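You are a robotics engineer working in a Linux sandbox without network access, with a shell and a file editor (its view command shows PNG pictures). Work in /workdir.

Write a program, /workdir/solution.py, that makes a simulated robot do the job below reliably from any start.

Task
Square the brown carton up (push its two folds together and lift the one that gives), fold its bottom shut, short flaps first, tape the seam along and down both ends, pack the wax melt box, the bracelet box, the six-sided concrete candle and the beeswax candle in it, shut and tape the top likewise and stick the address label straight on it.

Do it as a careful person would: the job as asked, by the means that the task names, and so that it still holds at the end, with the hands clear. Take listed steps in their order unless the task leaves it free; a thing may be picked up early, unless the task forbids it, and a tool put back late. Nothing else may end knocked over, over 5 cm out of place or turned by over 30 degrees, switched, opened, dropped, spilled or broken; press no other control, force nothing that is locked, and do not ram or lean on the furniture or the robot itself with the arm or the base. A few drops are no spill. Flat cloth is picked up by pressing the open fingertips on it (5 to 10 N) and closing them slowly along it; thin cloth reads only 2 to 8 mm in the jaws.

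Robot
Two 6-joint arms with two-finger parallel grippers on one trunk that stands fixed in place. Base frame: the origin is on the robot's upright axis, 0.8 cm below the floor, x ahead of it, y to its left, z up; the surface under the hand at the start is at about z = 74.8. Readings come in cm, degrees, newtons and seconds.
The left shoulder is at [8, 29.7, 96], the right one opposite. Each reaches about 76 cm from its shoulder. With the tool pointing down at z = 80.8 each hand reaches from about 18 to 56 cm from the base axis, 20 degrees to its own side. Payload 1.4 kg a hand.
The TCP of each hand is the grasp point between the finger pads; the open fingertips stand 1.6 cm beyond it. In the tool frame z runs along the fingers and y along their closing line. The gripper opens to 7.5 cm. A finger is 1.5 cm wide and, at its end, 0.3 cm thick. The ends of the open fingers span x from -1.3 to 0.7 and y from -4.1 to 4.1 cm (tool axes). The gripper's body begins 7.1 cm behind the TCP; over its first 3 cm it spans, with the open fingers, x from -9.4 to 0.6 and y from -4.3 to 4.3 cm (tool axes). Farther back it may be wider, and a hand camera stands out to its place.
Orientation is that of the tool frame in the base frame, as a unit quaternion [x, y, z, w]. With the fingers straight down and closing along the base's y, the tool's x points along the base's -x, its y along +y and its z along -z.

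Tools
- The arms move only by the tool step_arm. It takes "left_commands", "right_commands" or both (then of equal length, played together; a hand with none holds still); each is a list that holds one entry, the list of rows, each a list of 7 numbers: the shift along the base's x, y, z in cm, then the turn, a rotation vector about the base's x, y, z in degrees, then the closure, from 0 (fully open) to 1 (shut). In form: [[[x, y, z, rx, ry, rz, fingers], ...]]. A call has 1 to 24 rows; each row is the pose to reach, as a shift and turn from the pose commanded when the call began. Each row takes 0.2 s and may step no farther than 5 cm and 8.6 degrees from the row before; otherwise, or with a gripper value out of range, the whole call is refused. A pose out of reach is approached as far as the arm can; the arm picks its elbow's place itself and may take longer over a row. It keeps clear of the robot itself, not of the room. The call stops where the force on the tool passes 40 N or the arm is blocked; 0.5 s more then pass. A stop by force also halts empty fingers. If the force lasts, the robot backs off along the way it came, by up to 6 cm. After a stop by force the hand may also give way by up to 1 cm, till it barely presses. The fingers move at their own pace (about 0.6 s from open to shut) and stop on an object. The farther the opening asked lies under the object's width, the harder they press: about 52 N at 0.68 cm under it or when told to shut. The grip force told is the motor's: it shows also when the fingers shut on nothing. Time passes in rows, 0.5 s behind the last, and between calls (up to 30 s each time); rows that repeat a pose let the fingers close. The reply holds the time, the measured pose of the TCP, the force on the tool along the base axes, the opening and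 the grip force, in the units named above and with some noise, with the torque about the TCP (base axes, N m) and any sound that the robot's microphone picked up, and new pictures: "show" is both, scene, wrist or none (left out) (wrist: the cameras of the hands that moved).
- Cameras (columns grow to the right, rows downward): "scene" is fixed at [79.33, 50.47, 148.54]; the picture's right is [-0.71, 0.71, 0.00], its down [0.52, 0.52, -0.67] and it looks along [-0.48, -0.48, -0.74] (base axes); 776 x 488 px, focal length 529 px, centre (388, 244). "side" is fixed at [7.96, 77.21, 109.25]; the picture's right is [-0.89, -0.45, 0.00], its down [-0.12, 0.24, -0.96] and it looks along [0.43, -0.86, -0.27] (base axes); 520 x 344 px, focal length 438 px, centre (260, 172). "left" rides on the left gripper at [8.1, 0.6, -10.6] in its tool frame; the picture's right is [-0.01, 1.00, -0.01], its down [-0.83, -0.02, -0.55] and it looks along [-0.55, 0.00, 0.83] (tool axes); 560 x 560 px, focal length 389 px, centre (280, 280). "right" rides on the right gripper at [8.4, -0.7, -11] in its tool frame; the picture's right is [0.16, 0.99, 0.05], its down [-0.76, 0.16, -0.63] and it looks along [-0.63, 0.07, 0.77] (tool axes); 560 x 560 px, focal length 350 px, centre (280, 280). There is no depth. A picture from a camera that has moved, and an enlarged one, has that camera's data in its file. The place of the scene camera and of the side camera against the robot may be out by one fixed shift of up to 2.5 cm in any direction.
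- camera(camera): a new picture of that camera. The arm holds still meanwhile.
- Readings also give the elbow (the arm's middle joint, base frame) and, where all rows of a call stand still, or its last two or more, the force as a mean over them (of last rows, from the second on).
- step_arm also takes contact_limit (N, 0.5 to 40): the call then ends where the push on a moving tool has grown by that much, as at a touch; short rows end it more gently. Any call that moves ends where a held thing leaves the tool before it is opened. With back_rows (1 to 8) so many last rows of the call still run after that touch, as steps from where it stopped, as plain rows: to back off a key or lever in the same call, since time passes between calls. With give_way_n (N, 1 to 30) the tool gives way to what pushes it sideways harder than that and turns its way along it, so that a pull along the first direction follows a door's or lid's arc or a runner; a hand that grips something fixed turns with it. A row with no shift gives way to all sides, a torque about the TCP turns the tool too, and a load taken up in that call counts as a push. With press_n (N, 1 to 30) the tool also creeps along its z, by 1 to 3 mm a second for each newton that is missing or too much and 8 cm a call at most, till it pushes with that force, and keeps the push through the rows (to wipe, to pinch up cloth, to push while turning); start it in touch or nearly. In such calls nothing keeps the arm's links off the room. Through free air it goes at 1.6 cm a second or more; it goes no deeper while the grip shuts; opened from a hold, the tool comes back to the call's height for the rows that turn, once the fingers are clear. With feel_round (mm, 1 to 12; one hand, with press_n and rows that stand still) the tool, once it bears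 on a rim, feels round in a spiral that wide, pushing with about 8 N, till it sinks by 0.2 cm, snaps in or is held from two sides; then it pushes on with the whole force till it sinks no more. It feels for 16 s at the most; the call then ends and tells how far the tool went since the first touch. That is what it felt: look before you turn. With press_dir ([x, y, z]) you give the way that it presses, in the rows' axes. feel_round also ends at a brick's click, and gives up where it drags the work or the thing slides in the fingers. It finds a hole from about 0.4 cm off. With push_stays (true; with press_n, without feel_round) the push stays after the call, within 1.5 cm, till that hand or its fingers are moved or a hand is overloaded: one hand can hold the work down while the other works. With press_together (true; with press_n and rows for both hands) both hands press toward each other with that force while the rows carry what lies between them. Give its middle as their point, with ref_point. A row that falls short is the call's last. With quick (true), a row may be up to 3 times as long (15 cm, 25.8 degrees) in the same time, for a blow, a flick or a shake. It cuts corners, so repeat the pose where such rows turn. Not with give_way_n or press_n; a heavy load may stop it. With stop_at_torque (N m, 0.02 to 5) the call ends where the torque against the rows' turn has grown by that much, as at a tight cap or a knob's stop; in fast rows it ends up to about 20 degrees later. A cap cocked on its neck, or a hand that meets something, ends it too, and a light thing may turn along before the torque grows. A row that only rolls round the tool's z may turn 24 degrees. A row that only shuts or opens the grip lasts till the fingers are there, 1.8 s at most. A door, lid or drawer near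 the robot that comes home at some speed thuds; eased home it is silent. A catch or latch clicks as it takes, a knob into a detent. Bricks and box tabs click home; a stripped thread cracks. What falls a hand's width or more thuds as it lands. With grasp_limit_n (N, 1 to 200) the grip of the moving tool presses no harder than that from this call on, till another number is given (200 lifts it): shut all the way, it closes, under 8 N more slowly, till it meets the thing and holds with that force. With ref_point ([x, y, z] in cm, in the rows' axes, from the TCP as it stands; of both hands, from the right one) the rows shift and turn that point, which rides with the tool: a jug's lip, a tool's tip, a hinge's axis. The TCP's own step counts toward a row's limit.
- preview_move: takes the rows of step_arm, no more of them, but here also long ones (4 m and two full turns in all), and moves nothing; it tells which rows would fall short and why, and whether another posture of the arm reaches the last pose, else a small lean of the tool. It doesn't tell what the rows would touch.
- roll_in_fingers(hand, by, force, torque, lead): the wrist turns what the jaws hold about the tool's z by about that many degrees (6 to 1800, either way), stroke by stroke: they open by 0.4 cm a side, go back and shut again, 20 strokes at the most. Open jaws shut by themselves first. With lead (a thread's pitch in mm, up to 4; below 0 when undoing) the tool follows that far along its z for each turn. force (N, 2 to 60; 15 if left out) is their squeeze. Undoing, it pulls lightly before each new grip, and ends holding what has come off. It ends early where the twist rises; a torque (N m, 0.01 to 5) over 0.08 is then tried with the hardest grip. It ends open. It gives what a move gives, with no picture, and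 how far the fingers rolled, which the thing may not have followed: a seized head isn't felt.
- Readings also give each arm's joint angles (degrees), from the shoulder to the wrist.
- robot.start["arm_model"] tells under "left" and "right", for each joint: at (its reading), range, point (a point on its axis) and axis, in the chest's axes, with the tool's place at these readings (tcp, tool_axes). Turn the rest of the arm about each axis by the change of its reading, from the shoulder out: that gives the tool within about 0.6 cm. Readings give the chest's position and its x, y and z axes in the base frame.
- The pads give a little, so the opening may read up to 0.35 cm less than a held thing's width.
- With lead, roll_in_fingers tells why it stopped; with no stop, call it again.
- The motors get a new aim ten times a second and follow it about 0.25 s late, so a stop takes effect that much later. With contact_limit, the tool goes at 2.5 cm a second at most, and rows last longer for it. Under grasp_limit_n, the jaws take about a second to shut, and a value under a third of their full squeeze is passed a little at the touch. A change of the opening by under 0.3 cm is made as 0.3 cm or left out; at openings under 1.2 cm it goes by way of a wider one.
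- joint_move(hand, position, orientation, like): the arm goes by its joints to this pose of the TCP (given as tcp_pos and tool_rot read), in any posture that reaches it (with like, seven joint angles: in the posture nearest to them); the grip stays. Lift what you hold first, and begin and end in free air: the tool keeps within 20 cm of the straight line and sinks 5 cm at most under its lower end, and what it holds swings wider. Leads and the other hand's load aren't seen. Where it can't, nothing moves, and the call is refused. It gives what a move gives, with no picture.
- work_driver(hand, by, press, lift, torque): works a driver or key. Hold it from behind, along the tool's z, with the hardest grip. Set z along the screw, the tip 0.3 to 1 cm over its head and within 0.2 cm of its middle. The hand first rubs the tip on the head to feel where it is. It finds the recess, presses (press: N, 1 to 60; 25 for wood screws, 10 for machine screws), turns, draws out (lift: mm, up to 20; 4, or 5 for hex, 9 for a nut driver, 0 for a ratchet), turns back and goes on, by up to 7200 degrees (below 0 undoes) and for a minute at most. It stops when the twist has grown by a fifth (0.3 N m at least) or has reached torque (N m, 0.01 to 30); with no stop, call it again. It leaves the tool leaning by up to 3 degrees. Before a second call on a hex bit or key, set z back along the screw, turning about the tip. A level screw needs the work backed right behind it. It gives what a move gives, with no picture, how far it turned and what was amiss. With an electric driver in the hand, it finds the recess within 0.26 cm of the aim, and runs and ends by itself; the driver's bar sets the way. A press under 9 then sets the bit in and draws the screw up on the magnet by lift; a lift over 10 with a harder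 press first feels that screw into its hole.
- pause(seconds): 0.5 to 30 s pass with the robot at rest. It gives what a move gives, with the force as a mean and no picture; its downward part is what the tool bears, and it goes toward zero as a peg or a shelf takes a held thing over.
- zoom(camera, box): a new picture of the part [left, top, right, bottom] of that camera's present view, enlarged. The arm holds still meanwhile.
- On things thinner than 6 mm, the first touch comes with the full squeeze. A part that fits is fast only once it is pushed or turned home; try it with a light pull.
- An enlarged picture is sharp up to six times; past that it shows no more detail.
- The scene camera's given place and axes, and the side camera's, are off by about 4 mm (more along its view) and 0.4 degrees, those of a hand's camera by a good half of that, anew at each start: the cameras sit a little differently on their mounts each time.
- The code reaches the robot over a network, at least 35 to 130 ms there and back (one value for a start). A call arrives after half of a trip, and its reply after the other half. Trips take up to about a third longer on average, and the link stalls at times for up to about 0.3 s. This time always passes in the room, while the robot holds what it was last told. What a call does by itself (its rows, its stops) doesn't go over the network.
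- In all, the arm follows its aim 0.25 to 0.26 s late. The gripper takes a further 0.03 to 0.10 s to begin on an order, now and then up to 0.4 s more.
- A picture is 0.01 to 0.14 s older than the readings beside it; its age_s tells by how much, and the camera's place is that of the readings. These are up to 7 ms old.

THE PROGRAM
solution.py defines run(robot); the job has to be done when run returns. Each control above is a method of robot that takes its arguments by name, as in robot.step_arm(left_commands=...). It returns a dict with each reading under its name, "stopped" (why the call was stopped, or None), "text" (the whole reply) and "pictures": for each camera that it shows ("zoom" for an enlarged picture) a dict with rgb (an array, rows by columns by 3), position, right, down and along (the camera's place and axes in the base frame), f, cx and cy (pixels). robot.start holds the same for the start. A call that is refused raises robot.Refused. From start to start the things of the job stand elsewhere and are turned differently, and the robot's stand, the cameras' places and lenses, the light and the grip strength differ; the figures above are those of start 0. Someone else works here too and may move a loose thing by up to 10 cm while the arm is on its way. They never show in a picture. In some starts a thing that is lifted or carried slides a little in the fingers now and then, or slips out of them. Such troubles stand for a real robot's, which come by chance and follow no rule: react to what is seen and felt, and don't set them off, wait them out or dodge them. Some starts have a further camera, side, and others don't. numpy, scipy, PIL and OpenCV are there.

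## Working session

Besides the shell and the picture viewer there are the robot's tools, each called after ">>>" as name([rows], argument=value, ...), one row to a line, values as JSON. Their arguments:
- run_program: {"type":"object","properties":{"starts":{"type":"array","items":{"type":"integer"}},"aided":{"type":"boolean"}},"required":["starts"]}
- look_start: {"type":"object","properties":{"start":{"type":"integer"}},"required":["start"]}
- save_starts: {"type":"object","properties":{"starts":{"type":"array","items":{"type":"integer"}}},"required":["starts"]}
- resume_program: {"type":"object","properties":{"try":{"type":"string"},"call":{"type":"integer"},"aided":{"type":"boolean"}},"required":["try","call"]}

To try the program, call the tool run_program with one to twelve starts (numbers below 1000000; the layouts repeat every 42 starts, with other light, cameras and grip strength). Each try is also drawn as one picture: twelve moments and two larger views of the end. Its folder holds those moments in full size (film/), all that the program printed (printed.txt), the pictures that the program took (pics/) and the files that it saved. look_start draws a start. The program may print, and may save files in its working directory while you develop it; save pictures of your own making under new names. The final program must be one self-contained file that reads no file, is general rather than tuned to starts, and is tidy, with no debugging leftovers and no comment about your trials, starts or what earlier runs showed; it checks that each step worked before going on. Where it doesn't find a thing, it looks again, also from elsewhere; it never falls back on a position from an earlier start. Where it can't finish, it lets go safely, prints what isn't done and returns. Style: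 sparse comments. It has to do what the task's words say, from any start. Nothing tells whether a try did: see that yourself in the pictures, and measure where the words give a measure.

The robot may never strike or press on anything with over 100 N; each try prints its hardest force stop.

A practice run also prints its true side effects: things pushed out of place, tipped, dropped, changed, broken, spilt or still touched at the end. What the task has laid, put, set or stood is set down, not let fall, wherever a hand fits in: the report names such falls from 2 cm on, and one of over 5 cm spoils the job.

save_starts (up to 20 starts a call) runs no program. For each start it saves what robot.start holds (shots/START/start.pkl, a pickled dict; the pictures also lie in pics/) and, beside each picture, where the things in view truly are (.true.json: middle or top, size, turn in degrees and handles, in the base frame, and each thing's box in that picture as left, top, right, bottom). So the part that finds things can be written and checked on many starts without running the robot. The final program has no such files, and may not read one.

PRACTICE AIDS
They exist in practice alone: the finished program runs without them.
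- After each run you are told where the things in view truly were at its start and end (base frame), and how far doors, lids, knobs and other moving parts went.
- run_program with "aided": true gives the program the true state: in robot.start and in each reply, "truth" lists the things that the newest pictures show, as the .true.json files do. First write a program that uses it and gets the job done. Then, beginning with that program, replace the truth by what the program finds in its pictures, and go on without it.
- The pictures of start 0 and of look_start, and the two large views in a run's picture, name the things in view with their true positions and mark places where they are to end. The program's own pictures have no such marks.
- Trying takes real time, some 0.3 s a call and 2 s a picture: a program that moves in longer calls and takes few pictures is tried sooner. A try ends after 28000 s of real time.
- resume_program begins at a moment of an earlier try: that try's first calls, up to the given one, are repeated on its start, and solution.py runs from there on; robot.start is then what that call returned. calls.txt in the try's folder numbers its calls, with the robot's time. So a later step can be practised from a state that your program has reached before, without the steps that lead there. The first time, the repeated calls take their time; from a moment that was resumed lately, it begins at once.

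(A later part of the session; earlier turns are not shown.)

>>> run_program(starts=[135,138,139,140,141,142,143,144,145,121,122,124], aided=true)

```text
start 135: the program ran to its end; ended at 1211 s after 642 calls; force stops 0; side effects: none; picture: runs/091_start135/film.png
truly, at the start (base frame, cm): brown carton middle [43.0, 7.0, 74.9], turned -70.0 degrees; wax melt box middle [62.6, 1.9, 76.1], turned -70.0 degrees; brown carton inside top [38.5, 5.4, 82.6], turned -70.0 degrees; bracelet box middle [53.8, 33.3, 76.3], turned 1.0 degrees; six-sided concrete candle middle [37.2, 28.0, 76.9], turned -33.0 degrees; beeswax candle middle [49.3, 48.1, 78.5], turned -72.0 degrees; address label middle [59.9, -46.0, 82.2], turned -49.0 degrees; brown carton back bottom flap middle [39.5, -10.2, 75.8], turned to 0.0 degrees (shut 90.0, open 0.0); brown carton left wall middle [41.9, 9.8, 75.5], turned to 2.0 degrees (shut 90.0, open 0.0); brown carton left bottom flap middle [33.7, 6.8, 75.5], turned to 0.0 degrees (shut 90.0, open 0.0); brown carton front bottom flap middle [34.4, 3.9, 74.9], turned to 0.0 degrees (shut 90.0, open 0.0); brown carton right bottom flap middle [40.9, -12.9, 75.1], turned to -0.0 degrees (shut 90.0, open 0.0); brown carton left top flap middle [50.2, 12.8, 75.5], turned to 0.0 degrees (shut 90.0, open 0.0); brown carton back wall middle [48.1, -7.1, 75.8], turned to 178.0 degrees (shut 90.0, open 0.0); brown carton front top flap middle [51.5, 10.1, 74.9], turned to 0.0 degrees (shut 90.0, open 0.0); red tape gun middle [50.5, -25.9, 77.6], turned 37.0 degrees
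truly, at the end (base frame, cm): brown carton middle [44.1, 5.6, 80.2], turned 36.0 degrees; wax melt box middle [53.4, 3.1, 76.8], turned -145.0 degrees; brown carton inside top [48.6, -0.6, 75.5], turned 36.0 degrees; bracelet box middle [53.7, 3.3, 79.7], turned -144.0 degrees; six-sided concrete candle middle [43.4, -6.1, 77.6], turned -115.0 degrees; beeswax candle middle [45.9, -0.5, 79.1], turned -165.0 degrees; address label middle [48.4, -3.7, 85.7], turned -54.0 degrees
truly, parts that move: brown carton back bottom flap turns from 90 (shut) to 0 (open) degrees: 0 at the start, -12.1 to 90.9 on the way, 90 at the end; brown carton left wall turns from 90 (shut) to 0 (open) degrees: 2 at the start, 2 to 134 on the way, 89.2 at the end; brown carton left bottom flap turns from 90 (shut) to 0 (open) degrees: 0 at the start, 0 to 150.1 on the way, 89.7 at the end; brown carton front bottom flap turns from 90 (shut) to 0 (open) degrees: 0 at the start, -0.4 to 90.7 on the way, 90 at the end; brown carton right bottom flap turns from 90 (shut) to 0 (open) degrees: -0 at the start, -0 to 153.9 on the way, 89.7 at the end; brown carton left top flap turns from 90 (shut) to 0 (open) degrees: 0 at the start, -117.7 to 102.2 on the way, 89.9 at the end; brown carton back wall turns from 90 (shut) to 0 (open) degrees: 178 at the start, 46 to 178 on the way, 90.8 at the end; brown carton front top flap turns from 90 (shut) to 0 (open) degrees: 0 at the start, -0.8 to 90.3 on the way, 90.2 at the end
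cpu 80 s, 347 MB

start 138: the program ran to its end; ended at 1219 s after 611 calls; force stops 0; side effects: none; picture: runs/091_start138/film.png
truly, at the start (base frame, cm): brown carton middle [50.4, 17.7, 74.2], turned -124.0 degrees; wax melt box middle [55.1, 44.9, 75.3], turned -83.0 degrees; brown carton inside top [46.5, 20.3, 81.8], turned -124.0 degrees; bracelet box middle [67.8, 42.5, 75.5], turned -145.0 degrees; six-sided concrete candle middle [68.4, 34.1, 76.1], turned 65.0 degrees; beeswax candle middle [48.0, 52.2, 77.8], turned -32.0 degrees; address label middle [51.3, -36.8, 81.5], turned -96.0 degrees; brown carton right bottom flap middle [33.1, 7.5, 74.4], turned to -0.0 degrees (shut 90.0, open 0.0); brown carton back bottom flap middle [34.5, 10.3, 75.1], turned to 0.0 degrees (shut 90.0, open 0.0); brown carton right wall middle [40.4, 2.7, 74.4], turned to 2.0 degrees (shut 90.0, open 0.0); brown carton back wall middle [42.1, 5.2, 75.1], turned to 178.0 degrees (shut 90.0, open 0.0); brown carton right top flap middle [47.7, -2.2, 74.4], turned to -0.0 degrees (shut 90.0, open 0.0); brown carton back top flap middle [49.7, 0.1, 75.1], turned to 0.0 degrees (shut 90.0, open 0.0); brown carton left bottom flap middle [44.8, 25.0, 74.8], turned to 0.0 degrees (shut 90.0, open 0.0); brown carton front bottom flap middle [42.8, 22.7, 74.2], turned to 0.0 degrees (shut 90.0, open 0.0); red tape gun middle [45.5, -20.4, 76.9], turned 5.0 degrees
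truly, at the end (base frame, cm): brown carton middle [42.7, 5.9, 79.5], turned 38.0 degrees; wax melt box middle [52.6, 3.0, 76.0], turned -143.0 degrees; brown carton inside top [47.5, -0.1, 74.8], turned 38.0 degrees; bracelet box middle [52.6, 3.0, 78.8], turned -140.0 degrees; six-sided concrete candle middle [42.7, -6.0, 76.8], turned 7.0 degrees; beeswax candle middle [45.6, 0.4, 78.3], turned -126.0 degrees; address label middle [48.2, -3.6, 85.0], turned -52.0 degrees; label feeder middle [53.8, -37.0, 77.7], turned -96.0 degrees; red tape gun middle [46.7, -21.6, 76.9], turned 4.0 degrees; brown carton left wall middle [39.1, -6.7, 79.5], turned to 89.9 degrees (shut 90.0, open 0.0); brown carton left top flap middle [42.1, -4.4, 84.4], turned to 90.0 degrees (shut 90.0, open 0.0)
truly, parts that move: brown carton right bottom flap turns from 90 (shut) to 0 (open) degrees: -0 at the start, -0 to 152.7 on the way, 89.7 at the end; brown carton back bottom flap turns from 90 (shut) to 0 (open) degrees: 0 at the start, -13.3 to 90.9 on the way, 90 at the end; brown carton right wall turns from 90 (shut) to 0 (open) degrees: 2 at the start, 2 to 134.7 on the way, 89.9 at the end; brown carton back wall turns from 90 (shut) to 0 (open) degrees: 178 at the start, 45.3 to 178 on the way, 90.1 at the end; brown carton right top flap turns from 90 (shut) to 0 (open) degrees: -0 at the start, -112.2 to 99.6 on the way, 90 at the end; brown carton back top flap turns from 90 (shut) to 0 (open) degrees: 0 at the start, -7.1 to 90.3 on the way, 90.3 at the end; brown carton left bottom flap turns from 90 (shut) to 0 (open) degrees: 0 at the start, 0 to 153.4 on the way, 89.7 at the end; brown carton front bottom flap turns from 90 (shut) to 0 (open) degrees: 0 at the start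, 0 to 90.9 on the way, 90 at the end
cpu 78 s, 347 MB

start 139: the program ran to its end; ended at 1252 s after 617 calls; force stops 0; side effects: none; picture: runs/091_start139/film.png
truly, at the start (base frame, cm): brown carton middle [46.9, 9.9, 74.3], turned -91.0 degrees; wax melt box middle [45.5, 40.3, 75.5], turned 21.0 degrees; brown carton inside top [42.2, 10.0, 81.9], turned -91.0 degrees; bracelet box middle [64.4, 23.8, 75.7], turned -104.0 degrees; six-sided concrete candle middle [46.2, 27.4, 76.2], turned 147.0 degrees; beeswax candle middle [56.5, 33.8, 77.8], turned -70.0 degrees; address label middle [49.2, -47.0, 81.6], turned -89.0 degrees; brown carton back bottom flap middle [37.6, -4.9, 75.2], turned to 0.0 degrees (shut 90.0, open 0.0); brown carton right bottom flap middle [37.9, -7.9, 74.5], turned to -0.0 degrees (shut 90.0, open 0.0); brown carton front bottom flap middle [37.8, 10.1, 74.3], turned to 0.0 degrees (shut 90.0, open 0.0); brown carton left bottom flap middle [38.2, 13.1, 74.9], turned to 0.0 degrees (shut 90.0, open 0.0); brown carton back wall middle [46.7, -5.1, 75.2], turned to 178.0 degrees (shut 90.0, open 0.0); brown carton right wall middle [46.7, -8.1, 74.5], turned to 2.0 degrees (shut 90.0, open 0.0); brown carton left wall middle [46.9, 12.9, 74.9], turned to 2.0 degrees (shut 90.0, open 0.0); brown carton back top flap middle [55.8, -5.2, 75.2], turned to 0.0 degrees (shut 90.0, open 0.0); brown carton right top flap middle [55.4, -8.2, 74.5], turned to -0.0 degrees (shut 90.0, open 0.0)
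truly, at the end (base frame, cm): brown carton middle [44.3, 4.7, 79.6], turned 36.0 degrees; wax melt box middle [54.1, 1.3, 76.2], turned -145.0 degrees; brown carton inside top [48.8, -1.6, 74.9], turned 36.0 degrees; bracelet box middle [54.0, 1.1, 79.2], turned -145.0 degrees; six-sided concrete candle middle [44.0, -6.9, 76.9], turned 125.0 degrees; beeswax candle middle [46.6, -0.8, 78.4], turned -138.0 degrees; address label middle [49.3, -5.4, 85.1], turned -55.0 degrees; label feeder middle [51.8, -47.0, 77.8], turned -89.0 degrees
truly, parts that move: brown carton back bottom flap turns from 90 (shut) to 0 (open) degrees: 0 at the start, -11.9 to 90.9 on the way, 90 at the end; brown carton right bottom flap turns from 90 (shut) to 0 (open) degrees: -0 at the start, -0 to 152.6 on the way, 89.7 at the end; brown carton front bottom flap turns from 90 (shut) to 0 (open) degrees: 0 at the start, 0 to 90.8 on the way, 90 at the end; brown carton left bottom flap turns from 90 (shut) to 0 (open) degrees: 0 at the start, 0 to 154.1 on the way, 89.7 at the end; brown carton back wall turns from 90 (shut) to 0 (open) degrees: 178 at the start, 47.3 to 178 on the way, 90.7 at the end; brown carton right wall turns from 90 (shut) to 0 (open) degrees: 2 at the start, 2 to 132.7 on the way, 89.3 at the end; brown carton left wall turns from 90 (shut) to 0 (open) degrees: 2 at the start, 2 to 132.7 on the way, 89.3 at the end; brown carton back top flap turns from 90 (shut) to 0 (open) degrees: 0 at the start, -6 to 90.3 on the way, 90.3 at the end
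cpu 75 s, 347 MB

start 140: the program ran to its end; ended at 650 s after 311 calls; force stops 0; side effects: none; picture: runs/091_start140/film.png
truly, at the start (base frame, cm): brown carton middle [35.3, 4.8, 74.8], turned -86.0 degrees; wax melt box middle [58.3, 13.4, 75.8], turned -3.0 degrees; brown carton inside top [30.6, 4.4, 82.4], turned -86.0 degrees; bracelet box middle [45.9, 27.5, 76.0], turned 102.0 degrees; six-sided concrete candle middle [31.4, 29.8, 76.7], turned 82.0 degrees; beeswax candle middle [39.4, 43.0, 78.3], turned 68.0 degrees; address label middle [41.3, -48.3, 82.1], turned -92.0 degrees; brown carton back bottom flap middle [27.3, -10.8, 75.7], turned to 0.0 degrees (shut 90.0, open 0.0); brown carton front bottom flap middle [26.2, 4.1, 74.8], turned to 0.0 degrees (shut 90.0, open 0.0); brown carton right bottom flap middle [27.9, -13.8, 75.0], turned to -0.0 degrees (shut 90.0, open 0.0); brown carton back wall middle [36.4, -10.2, 75.7], turned to 178.0 degrees (shut 90.0, open 0.0); brown carton left bottom flap middle [26.4, 7.2, 75.4], turned to 0.0 degrees (shut 90.0, open 0.0); brown carton right wall middle [36.6, -13.2, 75.0], turned to 2.0 degrees (shut 90.0, open 0.0); brown carton left wall middle [35.1, 7.8, 75.4], turned to 2.0 degrees (shut 90.0, open 0.0); brown carton back top flap middle [45.5, -9.5, 75.7], turned to 0.0 degrees (shut 90.0, open 0.0); brown carton right top flap middle [45.3, -12.6, 75.0], turned to -0.0 degrees (shut 90.0, open 0.0)
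truly, at the end (base frame, cm): brown carton middle [40.6, 4.2, 87.5], turned -145.0 degrees; wax melt box middle [29.7, 49.6, 75.8], turned 105.0 degrees; brown carton inside top [45.0, -2.1, 92.2], turned -145.0 degrees; bracelet box middle [49.7, 42.1, 76.0], turned 106.0 degrees; six-sided concrete candle middle [31.4, 29.8, 76.7], turned 82.0 degrees; beeswax candle middle [39.4, 43.0, 78.3], turned 68.0 degrees; address label middle [41.3, -48.3, 82.1], turned -92.0 degrees; red tape gun middle [30.3, -37.8, 77.5], turned 45.0 degrees; label feeder middle [43.9, -48.3, 78.3], turned -92.0 degrees; brown carton right wall middle [36.0, -8.4, 87.5], turned to 87.4 degrees (shut 90.0, open 0.0); brown carton right bottom flap middle [39.2, -6.3, 92.3], turned to 91.3 degrees (shut 90.0, open 0.0); brown carton back bottom flap middle [47.1, -6.3, 95.1], turned to 53.2 degrees (shut 90.0, open 0.0); brown carton right top flap middle [36.0, -8.4, 78.7], turned to 0.1 degrees (shut 90.0, open 0.0); brown carton back wall middle [48.9, -8.8, 87.5], turned to 92.6 degrees (shut 90.0, open 0.0)
truly, parts that move: brown carton back bottom flap turns from 90 (shut) to 0 (open) degrees: 0 at the start, -11.8 to 90.4 on the way, 53.2 at the end; brown carton front bottom flap turns from 90 (shut) to 0 (open) degrees: 0 at the start, -8.4 to 42.6 on the way, 20.1 at the end; brown carton right bottom flap turns from 90 (shut) to 0 (open) degrees: -0 at the start, -0.1 to 151.8 on the way, 91.3 at the end; brown carton back wall turns from 90 (shut) to 0 (open) degrees: 178 at the start, 46 to 178 on the way, 92.6 at the end; brown carton left bottom flap turns from 90 (shut) to 0 (open) degrees: 0 at the start, -0.4 to 152.1 on the way, 91.3 at the end; brown carton right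 wall turns from 90 (shut) to 0 (open) degrees: 2 at the start, 2 to 134 on the way, 87.4 at the end; brown carton left wall turns from 90 (shut) to 0 (open) degrees: 2 at the start, 2 to 134 on the way, 87.4 at the end; brown carton back top flap turns from 90 (shut) to 0 (open) degrees: 0 at the start, -0.9 to 6.9 on the way, 0.2 at the end
FAILED 5 fold_long_flaps Failed('the carton is not standing as it should')
cpu 132 s, 367 MB

start 141: the program ran to its end; ended at 1230 s after 627 calls; force stops 0; side effects: none; picture: runs/091_start141/film.png
truly, at the start (base frame, cm): brown carton middle [51.1, 15.2, 74.1], turned -73.0 degrees; wax melt box middle [33.6, 36.3, 75.4], turned -94.0 degrees; brown carton inside top [46.6, 13.8, 81.8], turned -73.0 degrees; bracelet box middle [51.5, 38.1, 75.6], turned 137.0 degrees; six-sided concrete candle middle [66.4, 19.9, 76.1], turned -38.0 degrees; beeswax candle middle [47.2, 49.0, 77.8], turned 78.0 degrees; address label middle [58.4, -37.7, 81.5], turned -79.0 degrees; brown carton left bottom flap middle [41.9, 15.5, 74.8], turned to 0.0 degrees (shut 90.0, open 0.0); brown carton front bottom flap middle [42.4, 12.5, 74.1], turned to 0.0 degrees (shut 90.0, open 0.0); brown carton back bottom flap middle [46.8, -1.8, 75.1], turned to 0.0 degrees (shut 90.0, open 0.0); brown carton left wall middle [50.2, 18.1, 74.8], turned to 2.0 degrees (shut 90.0, open 0.0); brown carton right bottom flap middle [48.1, -4.6, 74.4], turned to -0.0 degrees (shut 90.0, open 0.0); brown carton left top flap middle [58.6, 20.7, 74.8], turned to 0.0 degrees (shut 90.0, open 0.0); brown carton back wall middle [55.6, 0.9, 75.1], turned to 178.0 degrees (shut 90.0, open 0.0); brown carton right wall middle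 [56.5, -2.0, 74.4], turned to 2.0 degrees (shut 90.0, open 0.0); brown carton front top flap middle [59.8, 17.9, 74.1], turned to 0.0 degrees (shut 90.0, open 0.0)
truly, at the end (base frame, cm): brown carton middle [43.1, 6.0, 79.5], turned 34.0 degrees; wax melt box middle [52.9, 2.3, 76.1], turned -143.0 degrees; brown carton inside top [47.4, -0.3, 74.7], turned 34.0 degrees; bracelet box middle [52.6, 2.4, 79.1], turned 36.0 degrees; six-sided concrete candle middle [42.2, -5.4, 76.8], turned 124.0 degrees; beeswax candle middle [45.7, 0.3, 78.3], turned 30.0 degrees; address label middle [47.6, -3.5, 85.0], turned -54.0 degrees; label feeder middle [61.0, -37.3, 77.7], turned -79.0 degrees; brown carton left wall middle [38.7, -6.3, 79.5], turned to 88.6 degrees (shut 90.0, open 0.0); brown carton left top flap middle [41.8, -4.1, 84.4], turned to 89.9 degrees (shut 90.0, open 0.0)
truly, parts that move: brown carton left bottom flap turns from 90 (shut) to 0 (open) degrees: 0 at the start, 0 to 148.1 on the way, 89.7 at the end; brown carton front bottom flap turns from 90 (shut) to 0 (open) degrees: 0 at the start, -1 to 90.5 on the way, 90 at the end; brown carton back bottom flap turns from 90 (shut) to 0 (open) degrees: 0 at the start, -12.6 to 90.7 on the way, 90 at the end; brown carton left wall turns from 90 (shut) to 0 (open) degrees: 2 at the start, 2 to 132.4 on the way, 88.6 at the end; brown carton right bottom flap turns from 90 (shut) to 0 (open) degrees: -0 at the start, -0.1 to 155.9 on the way, 89.7 at the end; brown carton left top flap turns from 90 (shut) to 0 (open) degrees: 0 at the start, -112.3 to 100.1 on the way, 89.9 at the end; brown carton back wall turns from 90 (shut) to 0 (open) degrees: 178 at the start, 47.6 to 178 on the way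, 91.4 at the end; brown carton right wall turns from 90 (shut) to 0 (open) degrees: 2 at the start, 2 to 132.4 on the way, 88.6 at the end
cpu 81 s, 347 MB

start 142: the program ran to its end; ended at 1349 s after 671 calls; force stops 0; side effects: none; picture: runs/091_start142/film.png
truly, at the start (base frame, cm): brown carton middle [41.2, 3.6, 74.6], turned -76.0 degrees; wax melt box middle [61.0, 28.3, 75.7], turned 59.0 degrees; brown carton inside top [36.6, 2.5, 82.3], turned -76.0 degrees; bracelet box middle [49.5, 22.1, 75.9], turned 44.0 degrees; six-sided concrete candle middle [64.8, 11.0, 76.6], turned -177.0 degrees; beeswax candle middle [49.9, 37.3, 78.3], turned 85.0 degrees; address label middle [68.3, -40.2, 81.9], turned -98.0 degrees; brown carton back bottom flap middle [35.8, -13.1, 75.5], turned to 0.0 degrees (shut 90.0, open 0.0); brown carton right bottom flap middle [36.9, -16.0, 74.9], turned to -0.0 degrees (shut 90.0, open 0.0); brown carton back wall middle [44.7, -11.0, 75.5], turned to 178.0 degrees (shut 90.0, open 0.0); brown carton front bottom flap middle [32.3, 1.4, 74.6], turned to 0.0 degrees (shut 90.0, open 0.0); brown carton left bottom flap middle [32.0, 4.5, 75.3], turned to 0.0 degrees (shut 90.0, open 0.0); brown carton left wall middle [40.5, 6.5, 75.3], turned to 2.0 degrees (shut 90.0, open 0.0); brown carton back top flap middle [53.6, -8.8, 75.5], turned to 0.0 degrees (shut 90.0, open 0.0); red tape gun middle [45.7, -29.2, 77.3], turned -28.0 degrees; brown carton front top flap middle [50.1, 5.8, 74.6], turned to 0.0 degrees (shut 90.0, open 0.0)
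truly, at the end (base frame, cm): brown carton middle [45.6, 5.9, 79.9], turned 34.0 degrees; wax melt box middle [55.3, 2.2, 76.4], turned 32.0 degrees; brown carton inside top [49.9, -0.5, 75.2], turned 34.0 degrees; bracelet box middle [55.2, 2.4, 79.3], turned -146.0 degrees; six-sided concrete candle middle [45.0, -6.4, 77.3], turned 74.0 degrees; beeswax candle middle [48.2, 0.3, 78.8], turned 38.0 degrees; address label middle [50.3, -4.6, 85.4], turned -56.0 degrees; red tape gun middle [46.0, -29.5, 77.3], turned -28.0 degrees; brown carton left wall middle [41.0, -6.6, 79.9], turned to 90.6 degrees (shut 90.0, open 0.0)
truly, parts that move: brown carton back bottom flap turns from 90 (shut) to 0 (open) degrees: 0 at the start, -12.3 to 90.7 on the way, 90 at the end; brown carton right bottom flap turns from 90 (shut) to 0 (open) degrees: -0 at the start, -0 to 152.4 on the way, 89.7 at the end; brown carton back wall turns from 90 (shut) to 0 (open) degrees: 178 at the start, 45 to 178 on the way, 89.3 at the end; brown carton front bottom flap turns from 90 (shut) to 0 (open) degrees: 0 at the start, -8.4 to 90.6 on the way, 90 at the end; brown carton left bottom flap turns from 90 (shut) to 0 (open) degrees: 0 at the start, 0 to 153.7 on the way, 89.7 at the end; brown carton left wall turns from 90 (shut) to 0 (open) degrees: 2 at the start, 2 to 135 on the way, 90.6 at the end; brown carton back top flap turns from 90 (shut) to 0 (open) degrees: 0 at the start, -7 to 90.3 on the way, 90.3 at the end; brown carton front top flap turns from 90 (shut) to 0 (open) degrees: 0 at the start, -1.4 to 90.3 on the way, 90.2 at the end
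cpu 84 s, 347 MB

start 143: the program ran to its end; ended at 1248 s after 644 calls; force stops 0; side effects: none; picture: runs/091_start143/film.png
truly, at the start (base frame, cm): brown carton middle [48.9, 9.7, 73.9], turned -130.0 degrees; wax melt box middle [60.9, 31.3, 75.0], turned -59.0 degrees; brown carton inside top [45.2, 12.7, 81.6], turned -130.0 degrees; bracelet box middle [60.8, 42.4, 75.2], turned -92.0 degrees; six-sided concrete candle middle [43.7, 32.2, 75.9], turned 10.0 degrees; beeswax candle middle [34.5, 29.2, 77.5], turned -95.0 degrees; address label middle [52.0, -44.2, 81.3], turned -102.0 degrees; label feeder middle [54.5, -44.8, 77.5], turned -102.0 degrees; red tape gun middle [49.8, -24.3, 76.7], turned -16.0 degrees; brown carton right top flap middle [44.1, -9.7, 74.2], turned to -0.0 degrees (shut 90.0, open 0.0); brown carton back top flap middle [46.3, -7.6, 74.8], turned to 0.0 degrees (shut 90.0, open 0.0)
truly, at the end (base frame, cm): brown carton middle [42.8, 4.5, 79.2], turned 36.0 degrees; wax melt box middle [52.7, 1.8, 75.7], turned 37.0 degrees; bracelet box middle [52.8, 2.0, 78.4], turned 36.0 degrees; six-sided concrete candle middle [42.7, -7.0, 76.6], turned -55.0 degrees; beeswax candle middle [45.6, -0.9, 78.0], turned -75.0 degrees; address label middle [48.4, -4.5, 84.7], turned -53.0 degrees; label feeder middle [54.5, -44.8, 77.5], turned -102.0 degrees; red tape gun middle [50.1, -24.1, 76.7], turned -15.0 degrees; brown carton left wall middle [38.9, -7.9, 79.2], turned to 88.2 degrees (shut 90.0, open 0.0); brown carton left top flap middle [41.9, -5.5, 84.2], turned to 90.0 degrees (shut 90.0, open 0.0)
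truly, parts that move: brown carton right top flap turns from 90 (shut) to 0 (open) degrees: -0 at the start, -113 to 98.9 on the way, 90 at the end; brown carton back top flap turns from 90 (shut) to 0 (open) degrees: 0 at the start, -1.2 to 90.3 on the way, 90.3 at the end; brown carton left bottom flap turns from 90 (shut) to 0 (open) degrees: 0 at the start, 0 to 151.9 on the way, 89.7 at the end; brown carton front bottom flap turns from 90 (shut) to 0 (open) degrees: 0 at the start, -0.1 to 90.4 on the way, 90 at the end; brown carton left wall turns from 90 (shut) to 0 (open) degrees: 2 at the start, 2 to 134.2 on the way, 88.2 at the end; brown carton back bottom flap turns from 90 (shut) to 0 (open) degrees: 0 at the start, -13.4 to 90.5 on the way, 90 at the end; brown carton back wall turns from 90 (shut) to 0 (open) degrees: 178 at the start, 45.8 to 178 on the way, 91.8 at the end; brown carton left top flap turns from 90 (shut) to 0 (open) degrees: 0 at the start, -116.8 to 102.7 on the way, 90 at the end
cpu 77 s, 347 MB

start 144: the program ran to its end; ended at 1335 s after 689 calls; force stops 0; side effects: none; picture: runs/091_start144/film.png
truly, at the start (base frame, cm): brown carton middle [41.8, 3.8, 74.0], turned -73.0 degrees; wax melt box middle [59.7, 20.0, 75.0], turned 93.0 degrees; brown carton inside top [37.4, 2.4, 81.6], turned -73.0 degrees; bracelet box middle [57.0, 38.5, 75.2], turned -157.0 degrees; six-sided concrete candle middle [33.4, 20.9, 75.8], turned 20.0 degrees; beeswax candle middle [45.2, 27.0, 77.4], turned 145.0 degrees; address label middle [38.5, -47.2, 81.2], turned -84.0 degrees; brown carton back bottom flap middle [37.6, -13.2, 74.8], turned to 0.0 degrees (shut 90.0, open 0.0); brown carton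 right bottom flap middle [38.9, -16.0, 74.1], turned to -0.0 degrees (shut 90.0, open 0.0); brown carton front bottom flap middle [33.1, 1.1, 74.0], turned to 0.0 degrees (shut 90.0, open 0.0); brown carton left bottom flap middle [32.6, 4.1, 74.6], turned to 0.0 degrees (shut 90.0, open 0.0); brown carton back wall middle [46.3, -10.5, 74.8], turned to 178.0 degrees (shut 90.0, open 0.0); brown carton left wall middle [40.9, 6.7, 74.6], turned to 2.0 degrees (shut 90.0, open 0.0); brown carton left top flap middle [49.3, 9.3, 74.6], turned to 0.0 degrees (shut 90.0, open 0.0); brown carton back top flap middle [55.0, -7.8, 74.8], turned to 0.0 degrees (shut 90.0, open 0.0); brown carton front top flap middle [50.6, 6.6, 74.0], turned to 0.0 degrees (shut 90.0, open 0.0)
truly, at the end (base frame, cm): brown carton middle [44.6, 5.4, 79.2], turned 34.0 degrees; wax melt box middle [53.9, 2.1, 75.7], turned -147.0 degrees; brown carton inside top [48.9, -0.9, 74.5], turned 34.0 degrees; bracelet box middle [54.0, 2.6, 78.6], turned 37.0 degrees; six-sided concrete candle middle [43.7, -6.1, 76.5], turned 3.0 degrees; beeswax candle middle [47.4, -0.1, 77.9], turned 169.0 degrees; address label middle [48.7, -4.4, 84.7], turned -55.0 degrees; label feeder middle [41.1, -46.9, 77.4], turned -84.0 degrees; red tape gun middle [51.8, -27.0, 76.6], turned -46.0 degrees; brown carton left wall middle [40.1, -6.8, 79.2], turned to 89.0 degrees (shut 90.0, open 0.0); brown carton left top flap middle [43.3, -4.7, 84.1], turned to 89.9 degrees (shut 90.0, open 0.0)
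truly, parts that move: brown carton back bottom flap turns from 90 (shut) to 0 (open) degrees: 0 at the start, -13 to 90.6 on the way, 90 at the end; brown carton right bottom flap turns from 90 (shut) to 0 (open) degrees: -0 at the start, -0 to 149.8 on the way, 89.7 at the end; brown carton front bottom flap turns from 90 (shut) to 0 (open) degrees: 0 at the start, -8.9 to 90.5 on the way, 90 at the end; brown carton left bottom flap turns from 90 (shut) to 0 (open) degrees: 0 at the start, 0 to 150.7 on the way, 89.7 at the end; brown carton back wall turns from 90 (shut) to 0 (open) degrees: 178 at the start, 45 to 178 on the way, 91 at the end; brown carton left wall turns from 90 (shut) to 0 (open) degrees: 2 at the start, 2 to 135 on the way, 89 at the end; brown carton left top flap turns from 90 (shut) to 0 (open) degrees: 0 at the start, -107.5 to 96.7 on the way, 89.9 at the end; brown carton back top flap turns from 90 (shut) to 0 (open) degrees: 0 at the start, -2.1 to 90.3 on the way, 90.3 at the end
cpu 86 s, 347 MB

start 145: the program ran to its end; ended at 1238 s after 626 calls; force stops 0; side effects: none; picture: runs/091_start145/film.png
truly, at the start (base frame, cm): wax melt box middle [28.5, 17.3, 75.3], turned -85.0 degrees; brown carton inside top [40.3, 7.1, 81.8], turned -123.0 degrees; bracelet box middle [53.0, 20.1, 75.5], turned 68.0 degrees; six-sided concrete candle middle [33.0, 28.1, 76.1], turned -147.0 degrees; beeswax candle middle [50.0, 39.4, 77.7], turned -52.0 degrees; address label middle [39.3, -56.9, 81.4], turned -54.0 degrees; brown carton back bottom flap middle [28.5, -3.2, 75.0], turned to 0.0 degrees (shut 90.0, open 0.0); brown carton right bottom flap middle [27.2, -5.9, 74.4], turned to -0.0 degrees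 (shut 90.0, open 0.0); brown carton back wall middle [36.2, -8.1, 75.0], turned to 178.0 degrees (shut 90.0, open 0.0); brown carton right wall middle [34.5, -10.7, 74.4], turned to 2.0 degrees (shut 90.0, open 0.0); brown carton back top flap middle [43.9, -13.0, 75.0], turned to 0.0 degrees (shut 90.0, open 0.0); brown carton right top flap middle [41.9, -15.3, 74.4], turned to -0.0 degrees (shut 90.0, open 0.0); brown carton front bottom flap middle [36.5, 9.4, 74.1], turned to 0.0 degrees (shut 90.0, open 0.0); brown carton left bottom flap middle [38.5, 11.8, 74.8], turned to 0.0 degrees (shut 90.0, open 0.0); brown carton left wall middle [45.9, 7.1, 74.8], turned to 2.0 degrees (shut 90.0, open 0.0); brown carton front top flap middle [51.9, -0.4, 74.1], turned to 0.0 degrees (shut 90.0, open 0.0)
truly, at the end (base frame, cm): brown carton middle [42.8, 6.2, 79.4], turned 38.0 degrees; wax melt box middle [52.8, 2.8, 76.0], turned -141.0 degrees; brown carton inside top [47.5, 0.2, 74.7], turned 38.0 degrees; bracelet box middle [52.4, 3.4, 79.1], turned -143.0 degrees; six-sided concrete candle middle [42.8, -5.7, 76.8], turned -171.0 degrees; beeswax candle middle [45.5, 0.4, 78.3], turned -84.0 degrees; address label middle [48.0, -3.3, 84.9], turned -52.0 degrees; label feeder middle [41.4, -55.3, 77.7], turned -54.0 degrees; red tape gun middle [50.0, -33.7, 76.8], turned 3.0 degrees; brown carton left wall middle [39.2, -6.4, 79.4], turned to 89.3 degrees (shut 90.0, open 0.0)
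truly, parts that move: brown carton back bottom flap turns from 90 (shut) to 0 (open) degrees: 0 at the start, -12.4 to 90.9 on the way, 90 at the end; brown carton right bottom flap turns from 90 (shut) to 0 (open) degrees: -0 at the start, -0 to 152.5 on the way, 89.7 at the end; brown carton back wall turns from 90 (shut) to 0 (open) degrees: 178 at the start, 46.8 to 178 on the way, 90.7 at the end; brown carton right wall turns from 90 (shut) to 0 (open) degrees: 2 at the start, 2 to 133.2 on the way, 89.3 at the end; brown carton back top flap turns from 90 (shut) to 0 (open) degrees: 0 at the start, -6.9 to 90.3 on the way, 90.3 at the end; brown carton right top flap turns from 90 (shut) to 0 (open) degrees: -0 at the start, -111.4 to 98.2 on the way, 90 at the end; brown carton front bottom flap turns from 90 (shut) to 0 (open) degrees: 0 at the start, -8.5 to 90.8 on the way, 90 at the end; brown carton left bottom flap turns from 90 (shut) to 0 (open) degrees: 0 at the start, 0 to 153.1 on the way, 89.7 at the end
cpu 75 s, 347 MB

start 121: the program ran to its end; ended at 1243 s after 619 calls; force stops 0; side effects: none; picture: runs/091_start121/film.png
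truly, at the start (base frame, cm): brown carton middle [40.6, 17.0, 74.3], turned -68.0 degrees; wax melt box middle [55.2, 40.0, 75.3], turned -46.0 degrees; brown carton inside top [36.3, 15.2, 81.9], turned -68.0 degrees; bracelet box middle [62.7, 21.2, 75.5], turned -123.0 degrees; six-sided concrete candle middle [34.0, 37.9, 76.3], turned -145.0 degrees; beeswax candle middle [58.6, 55.0, 78.0], turned 22.0 degrees; address label middle [48.3, -36.9, 81.6], turned -90.0 degrees; brown carton back bottom flap middle [37.8, -0.3, 75.2], turned to 0.0 degrees (shut 90.0, open 0.0); brown carton right bottom flap middle [39.3, -3.0, 74.5], turned to -0.0 degrees (shut 90.0, open 0.0); brown carton front bottom flap middle [32.2, 13.6, 74.3], turned to 0.0 degrees (shut 90.0, open 0.0); brown carton left bottom flap middle [31.4, 16.5, 74.9], turned to 0.0 degrees (shut 90.0, open 0.0); brown carton back wall middle [46.3, 3.1, 75.2], turned to 178.0 degrees (shut 90.0, open 0.0); brown carton right wall middle [47.4, 0.3, 74.5], turned to 2.0 degrees (shut 90.0, open 0.0); brown carton left wall middle [39.5, 19.8, 74.9], turned to 2.0 degrees (shut 90.0, open 0.0); brown carton back top flap middle [54.7, 6.5, 75.2], turned to 0.0 degrees (shut 90.0, open 0.0); brown carton front top flap middle [49.1, 20.4, 74.3], turned to 0.0 degrees (shut 90.0, open 0.0)
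truly, at the end (base frame, cm): brown carton middle [43.1, 4.4, 79.6], turned 36.0 degrees; wax melt box middle [52.9, 1.8, 76.0], turned -144.0 degrees; brown carton inside top [47.6, -1.8, 74.9], turned 36.0 degrees; bracelet box middle [52.4, 1.7, 78.6], turned -144.0 degrees; six-sided concrete candle middle [43.0, -7.0, 77.0], turned -174.0 degrees; beeswax candle middle [46.0, -0.8, 78.3], turned -47.0 degrees; address label middle [48.0, -4.9, 85.1], turned -54.0 degrees; label feeder middle [50.9, -36.8, 77.8], turned -90.0 degrees; brown carton left wall middle [39.0, -8.1, 79.6], turned to 89.8 degrees (shut 90.0, open 0.0); brown carton left top flap middle [42.1, -5.8, 84.5], turned to 90.0 degrees (shut 90.0, open 0.0)
truly, parts that move: brown carton back bottom flap turns from 90 (shut) to 0 (open) degrees: 0 at the start, -12.9 to 91 on the way, 90 at the end; brown carton right bottom flap turns from 90 (shut) to 0 (open) degrees: -0 at the start, -0 to 155.9 on the way, 89.7 at the end; brown carton front bottom flap turns from 90 (shut) to 0 (open) degrees: 0 at the start, -1.3 to 90.9 on the way, 90 at the end; brown carton left bottom flap turns from 90 (shut) to 0 (open) degrees: 0 at the start, 0 to 153.3 on the way, 89.7 at the end; brown carton back wall turns from 90 (shut) to 0 (open) degrees: 178 at the start, 48 to 178 on the way, 90.2 at the end; brown carton right wall turns from 90 (shut) to 0 (open) degrees: 2 at the start, 2 to 132 on the way, 89.8 at the end; brown carton left wall turns from 90 (shut) to 0 (open) degrees: 2 at the start, 2 to 132 on the way, 89.8 at the end; brown carton back top flap turns from 90 (shut) to 0 (open) degrees: 0 at the start, -6.6 to 90.3 on the way, 90.3 at the end
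cpu 77 s, 347 MB

start 122: the program ran to its end; ended at 1220 s after 621 calls; force stops 0; side effects: none; picture: runs/091_start122/film.png
truly, at the start (base frame, cm): brown carton middle [34.7, 10.5, 74.2], turned -54.0 degrees; wax melt box middle [55.1, 21.5, 75.4], turned 33.0 degrees; brown carton inside top [30.9, 7.8, 81.9], turned -54.0 degrees; bracelet box middle [44.2, 42.7, 75.6], turned -75.0 degrees; six-sided concrete candle middle [32.8, 30.0, 76.1], turned -148.0 degrees; beeswax candle middle [28.0, 38.3, 77.6], turned -32.0 degrees; address label middle [37.7, -48.0, 81.6], turned -85.0 degrees; brown carton back bottom flap middle [36.1, -7.0, 75.1], turned to 0.0 degrees (shut 90.0, open 0.0); brown carton front bottom flap middle [27.3, 5.2, 74.2], turned to 0.0 degrees (shut 90.0, open 0.0); brown carton left bottom flap middle [25.9, 7.8, 74.9], turned to 0.0 degrees (shut 90.0, open 0.0); brown carton back wall middle [43.5, -1.6, 75.1], turned to 178.0 degrees (shut 90.0, open 0.0); brown carton left wall middle [33.0, 13.0, 74.9], turned to 2.0 degrees (shut 90.0, open 0.0); brown carton left top flap middle [40.0, 18.1, 74.9], turned to 0.0 degrees (shut 90.0, open 0.0); brown carton back top flap middle [50.9, 3.7, 75.1], turned to 0.0 degrees (shut 90.0, open 0.0); brown carton front top flap middle [42.1, 15.9, 74.2], turned to 0.0 degrees (shut 90.0, open 0.0); red tape gun middle [42.1, -29.2, 76.9], turned 30.0 degrees
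truly, at the end (base frame, cm): brown carton middle [43.7, 6.0, 79.5], turned 31.0 degrees; wax melt box middle [52.1, 2.0, 76.1], turned 31.0 degrees; brown carton inside top [47.7, -0.6, 74.8], turned 31.0 degrees; bracelet box middle [53.1, 2.7, 79.0], turned 33.0 degrees; six-sided concrete candle middle [42.1, -5.7, 76.8], turned -180.0 degrees; beeswax candle middle [45.8, 0.2, 78.1], turned -8.0 degrees; address label middle [47.4, -3.7, 85.0], turned -57.0 degrees; label feeder middle [40.3, -47.8, 77.8], turned -85.0 degrees; red tape gun middle [41.9, -29.3, 76.9], turned 30.0 degrees; brown carton left wall middle [38.7, -6.1, 79.5], turned to 88.7 degrees (shut 90.0, open 0.0); brown carton left top flap middle [41.9, -4.0, 84.5], turned to 90.0 degrees (shut 90.0, open 0.0)
truly, parts that move: brown carton back bottom flap turns from 90 (shut) to 0 (open) degrees: 0 at the start, -12.2 to 90.7 on the way, 90 at the end; brown carton front bottom flap turns from 90 (shut) to 0 (open) degrees: 0 at the start, -2.2 to 90.6 on the way, 90 at the end; brown carton left bottom flap turns from 90 (shut) to 0 (open) degrees: 0 at the start, 0 to 148.2 on the way, 89.7 at the end; brown carton back wall turns from 90 (shut) to 0 (open) degrees: 178 at the start, 50.4 to 178 on the way, 91.3 at the end; brown carton left wall turns from 90 (shut) to 0 (open) degrees: 2 at the start, 2 to 129.6 on the way, 88.7 at the end; brown carton left top flap turns from 90 (shut) to 0 (open) degrees: 0 at the start, -109.5 to 98.5 on the way, 90 at the end; brown carton back top flap turns from 90 (shut) to 0 (open) degrees: 0 at the start, -2 to 90.3 on the way, 90.3 at the end; brown carton front top flap turns from 90 (shut) to 0 (open) degrees: 0 at the start, -1.3 to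 90.3 on the way, 90.2 at the end
cpu 76 s, 348 MB

start 124: the program ran to its end; ended at 1432 s after 724 calls; force stops 1, the hardest at 43 N; side effects: none; picture: runs/091_start124/film.png
truly, at the start (base frame, cm): brown carton middle [47.9, 6.8, 74.9], turned -91.0 degrees; wax melt box middle [43.1, 26.3, 76.1], turned 83.0 degrees; brown carton inside top [43.2, 6.9, 82.6], turned -91.0 degrees; bracelet box middle [61.9, 44.2, 76.3], turned -95.0 degrees; six-sided concrete candle middle [36.7, 38.7, 76.8], turned 55.0 degrees; beeswax candle middle [44.2, 49.5, 78.4], turned -28.0 degrees; address label middle [65.0, -40.0, 82.2], turned -85.0 degrees; brown carton back bottom flap middle [38.5, -8.0, 75.8], turned to 0.0 degrees (shut 90.0, open 0.0); brown carton right bottom flap middle [38.9, -11.0, 75.2], turned to -0.0 degrees (shut 90.0, open 0.0); brown carton front bottom flap middle [38.8, 7.0, 74.9], turned to 0.0 degrees (shut 90.0, open 0.0); brown carton left bottom flap middle [39.2, 10.0, 75.5], turned to 0.0 degrees (shut 90.0, open 0.0); brown carton back wall middle [47.7, -8.2, 75.8], turned to 178.0 degrees (shut 90.0, open 0.0); brown carton right wall middle [47.6, -11.2, 75.2], turned to 2.0 degrees (shut 90.0, open 0.0); brown carton left wall middle [48.0, 9.8, 75.5], turned to 2.0 degrees (shut 90.0, open 0.0); brown carton back top flap middle [56.8, -8.3, 75.8], turned to 0.0 degrees (shut 90.0, open 0.0); brown carton left top flap middle [56.7, 9.7, 75.5], turned to 0.0 degrees (shut 90.0, open 0.0)
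truly, at the end (base frame, cm): brown carton middle [42.5, 4.3, 80.2], turned 33.0 degrees; wax melt box middle [52.3, 0.6, 76.8], turned 34.0 degrees; brown carton inside top [46.7, -2.1, 75.5], turned 33.0 degrees; bracelet box middle [52.8, 0.8, 79.7], turned 34.0 degrees; six-sided concrete candle middle [41.6, -7.0, 77.5], turned 2.0 degrees; beeswax candle middle [45.0, -1.4, 78.9], turned -4.0 degrees; address label middle [46.9, -5.4, 85.7], turned -55.0 degrees; red tape gun middle [54.4, -26.7, 77.6], turned 11.0 degrees; brown carton left wall middle [37.9, -7.9, 80.2], turned to 88.6 degrees (shut 90.0, open 0.0); brown carton left top flap middle [41.0, -5.7, 85.1], turned to 90.0 degrees (shut 90.0, open 0.0)
truly, parts that move: brown carton back bottom flap turns from 90 (shut) to 0 (open) degrees: 0 at the start, -12.7 to 90.6 on the way, 90 at the end; brown carton right bottom flap turns from 90 (shut) to 0 (open) degrees: -0 at the start, -0 to 153 on the way, 89.7 at the end; brown carton front bottom flap turns from 90 (shut) to 0 (open) degrees: 0 at the start, -1.5 to 90.5 on the way, 90 at the end; brown carton left bottom flap turns from 90 (shut) to 0 (open) degrees: 0 at the start, 0 to 150.1 on the way, 89.7 at the end; brown carton back wall turns from 90 (shut) to 0 (open) degrees: 178 at the start, 48.8 to 178 on the way, 91.4 at the end; brown carton right wall turns from 90 (shut) to 0 (open) degrees: 2 at the start, 2 to 131.2 on the way, 88.6 at the end; brown carton left wall turns from 90 (shut) to 0 (open) degrees: 2 at the start, 2 to 131.2 on the way, 88.6 at the end; brown carton back top flap turns from 90 (shut) to 0 (open) degrees: 0 at the start, -5.6 to 90.3 on the way, 90.3 at the end
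cpu 82 s, 360 MB
```

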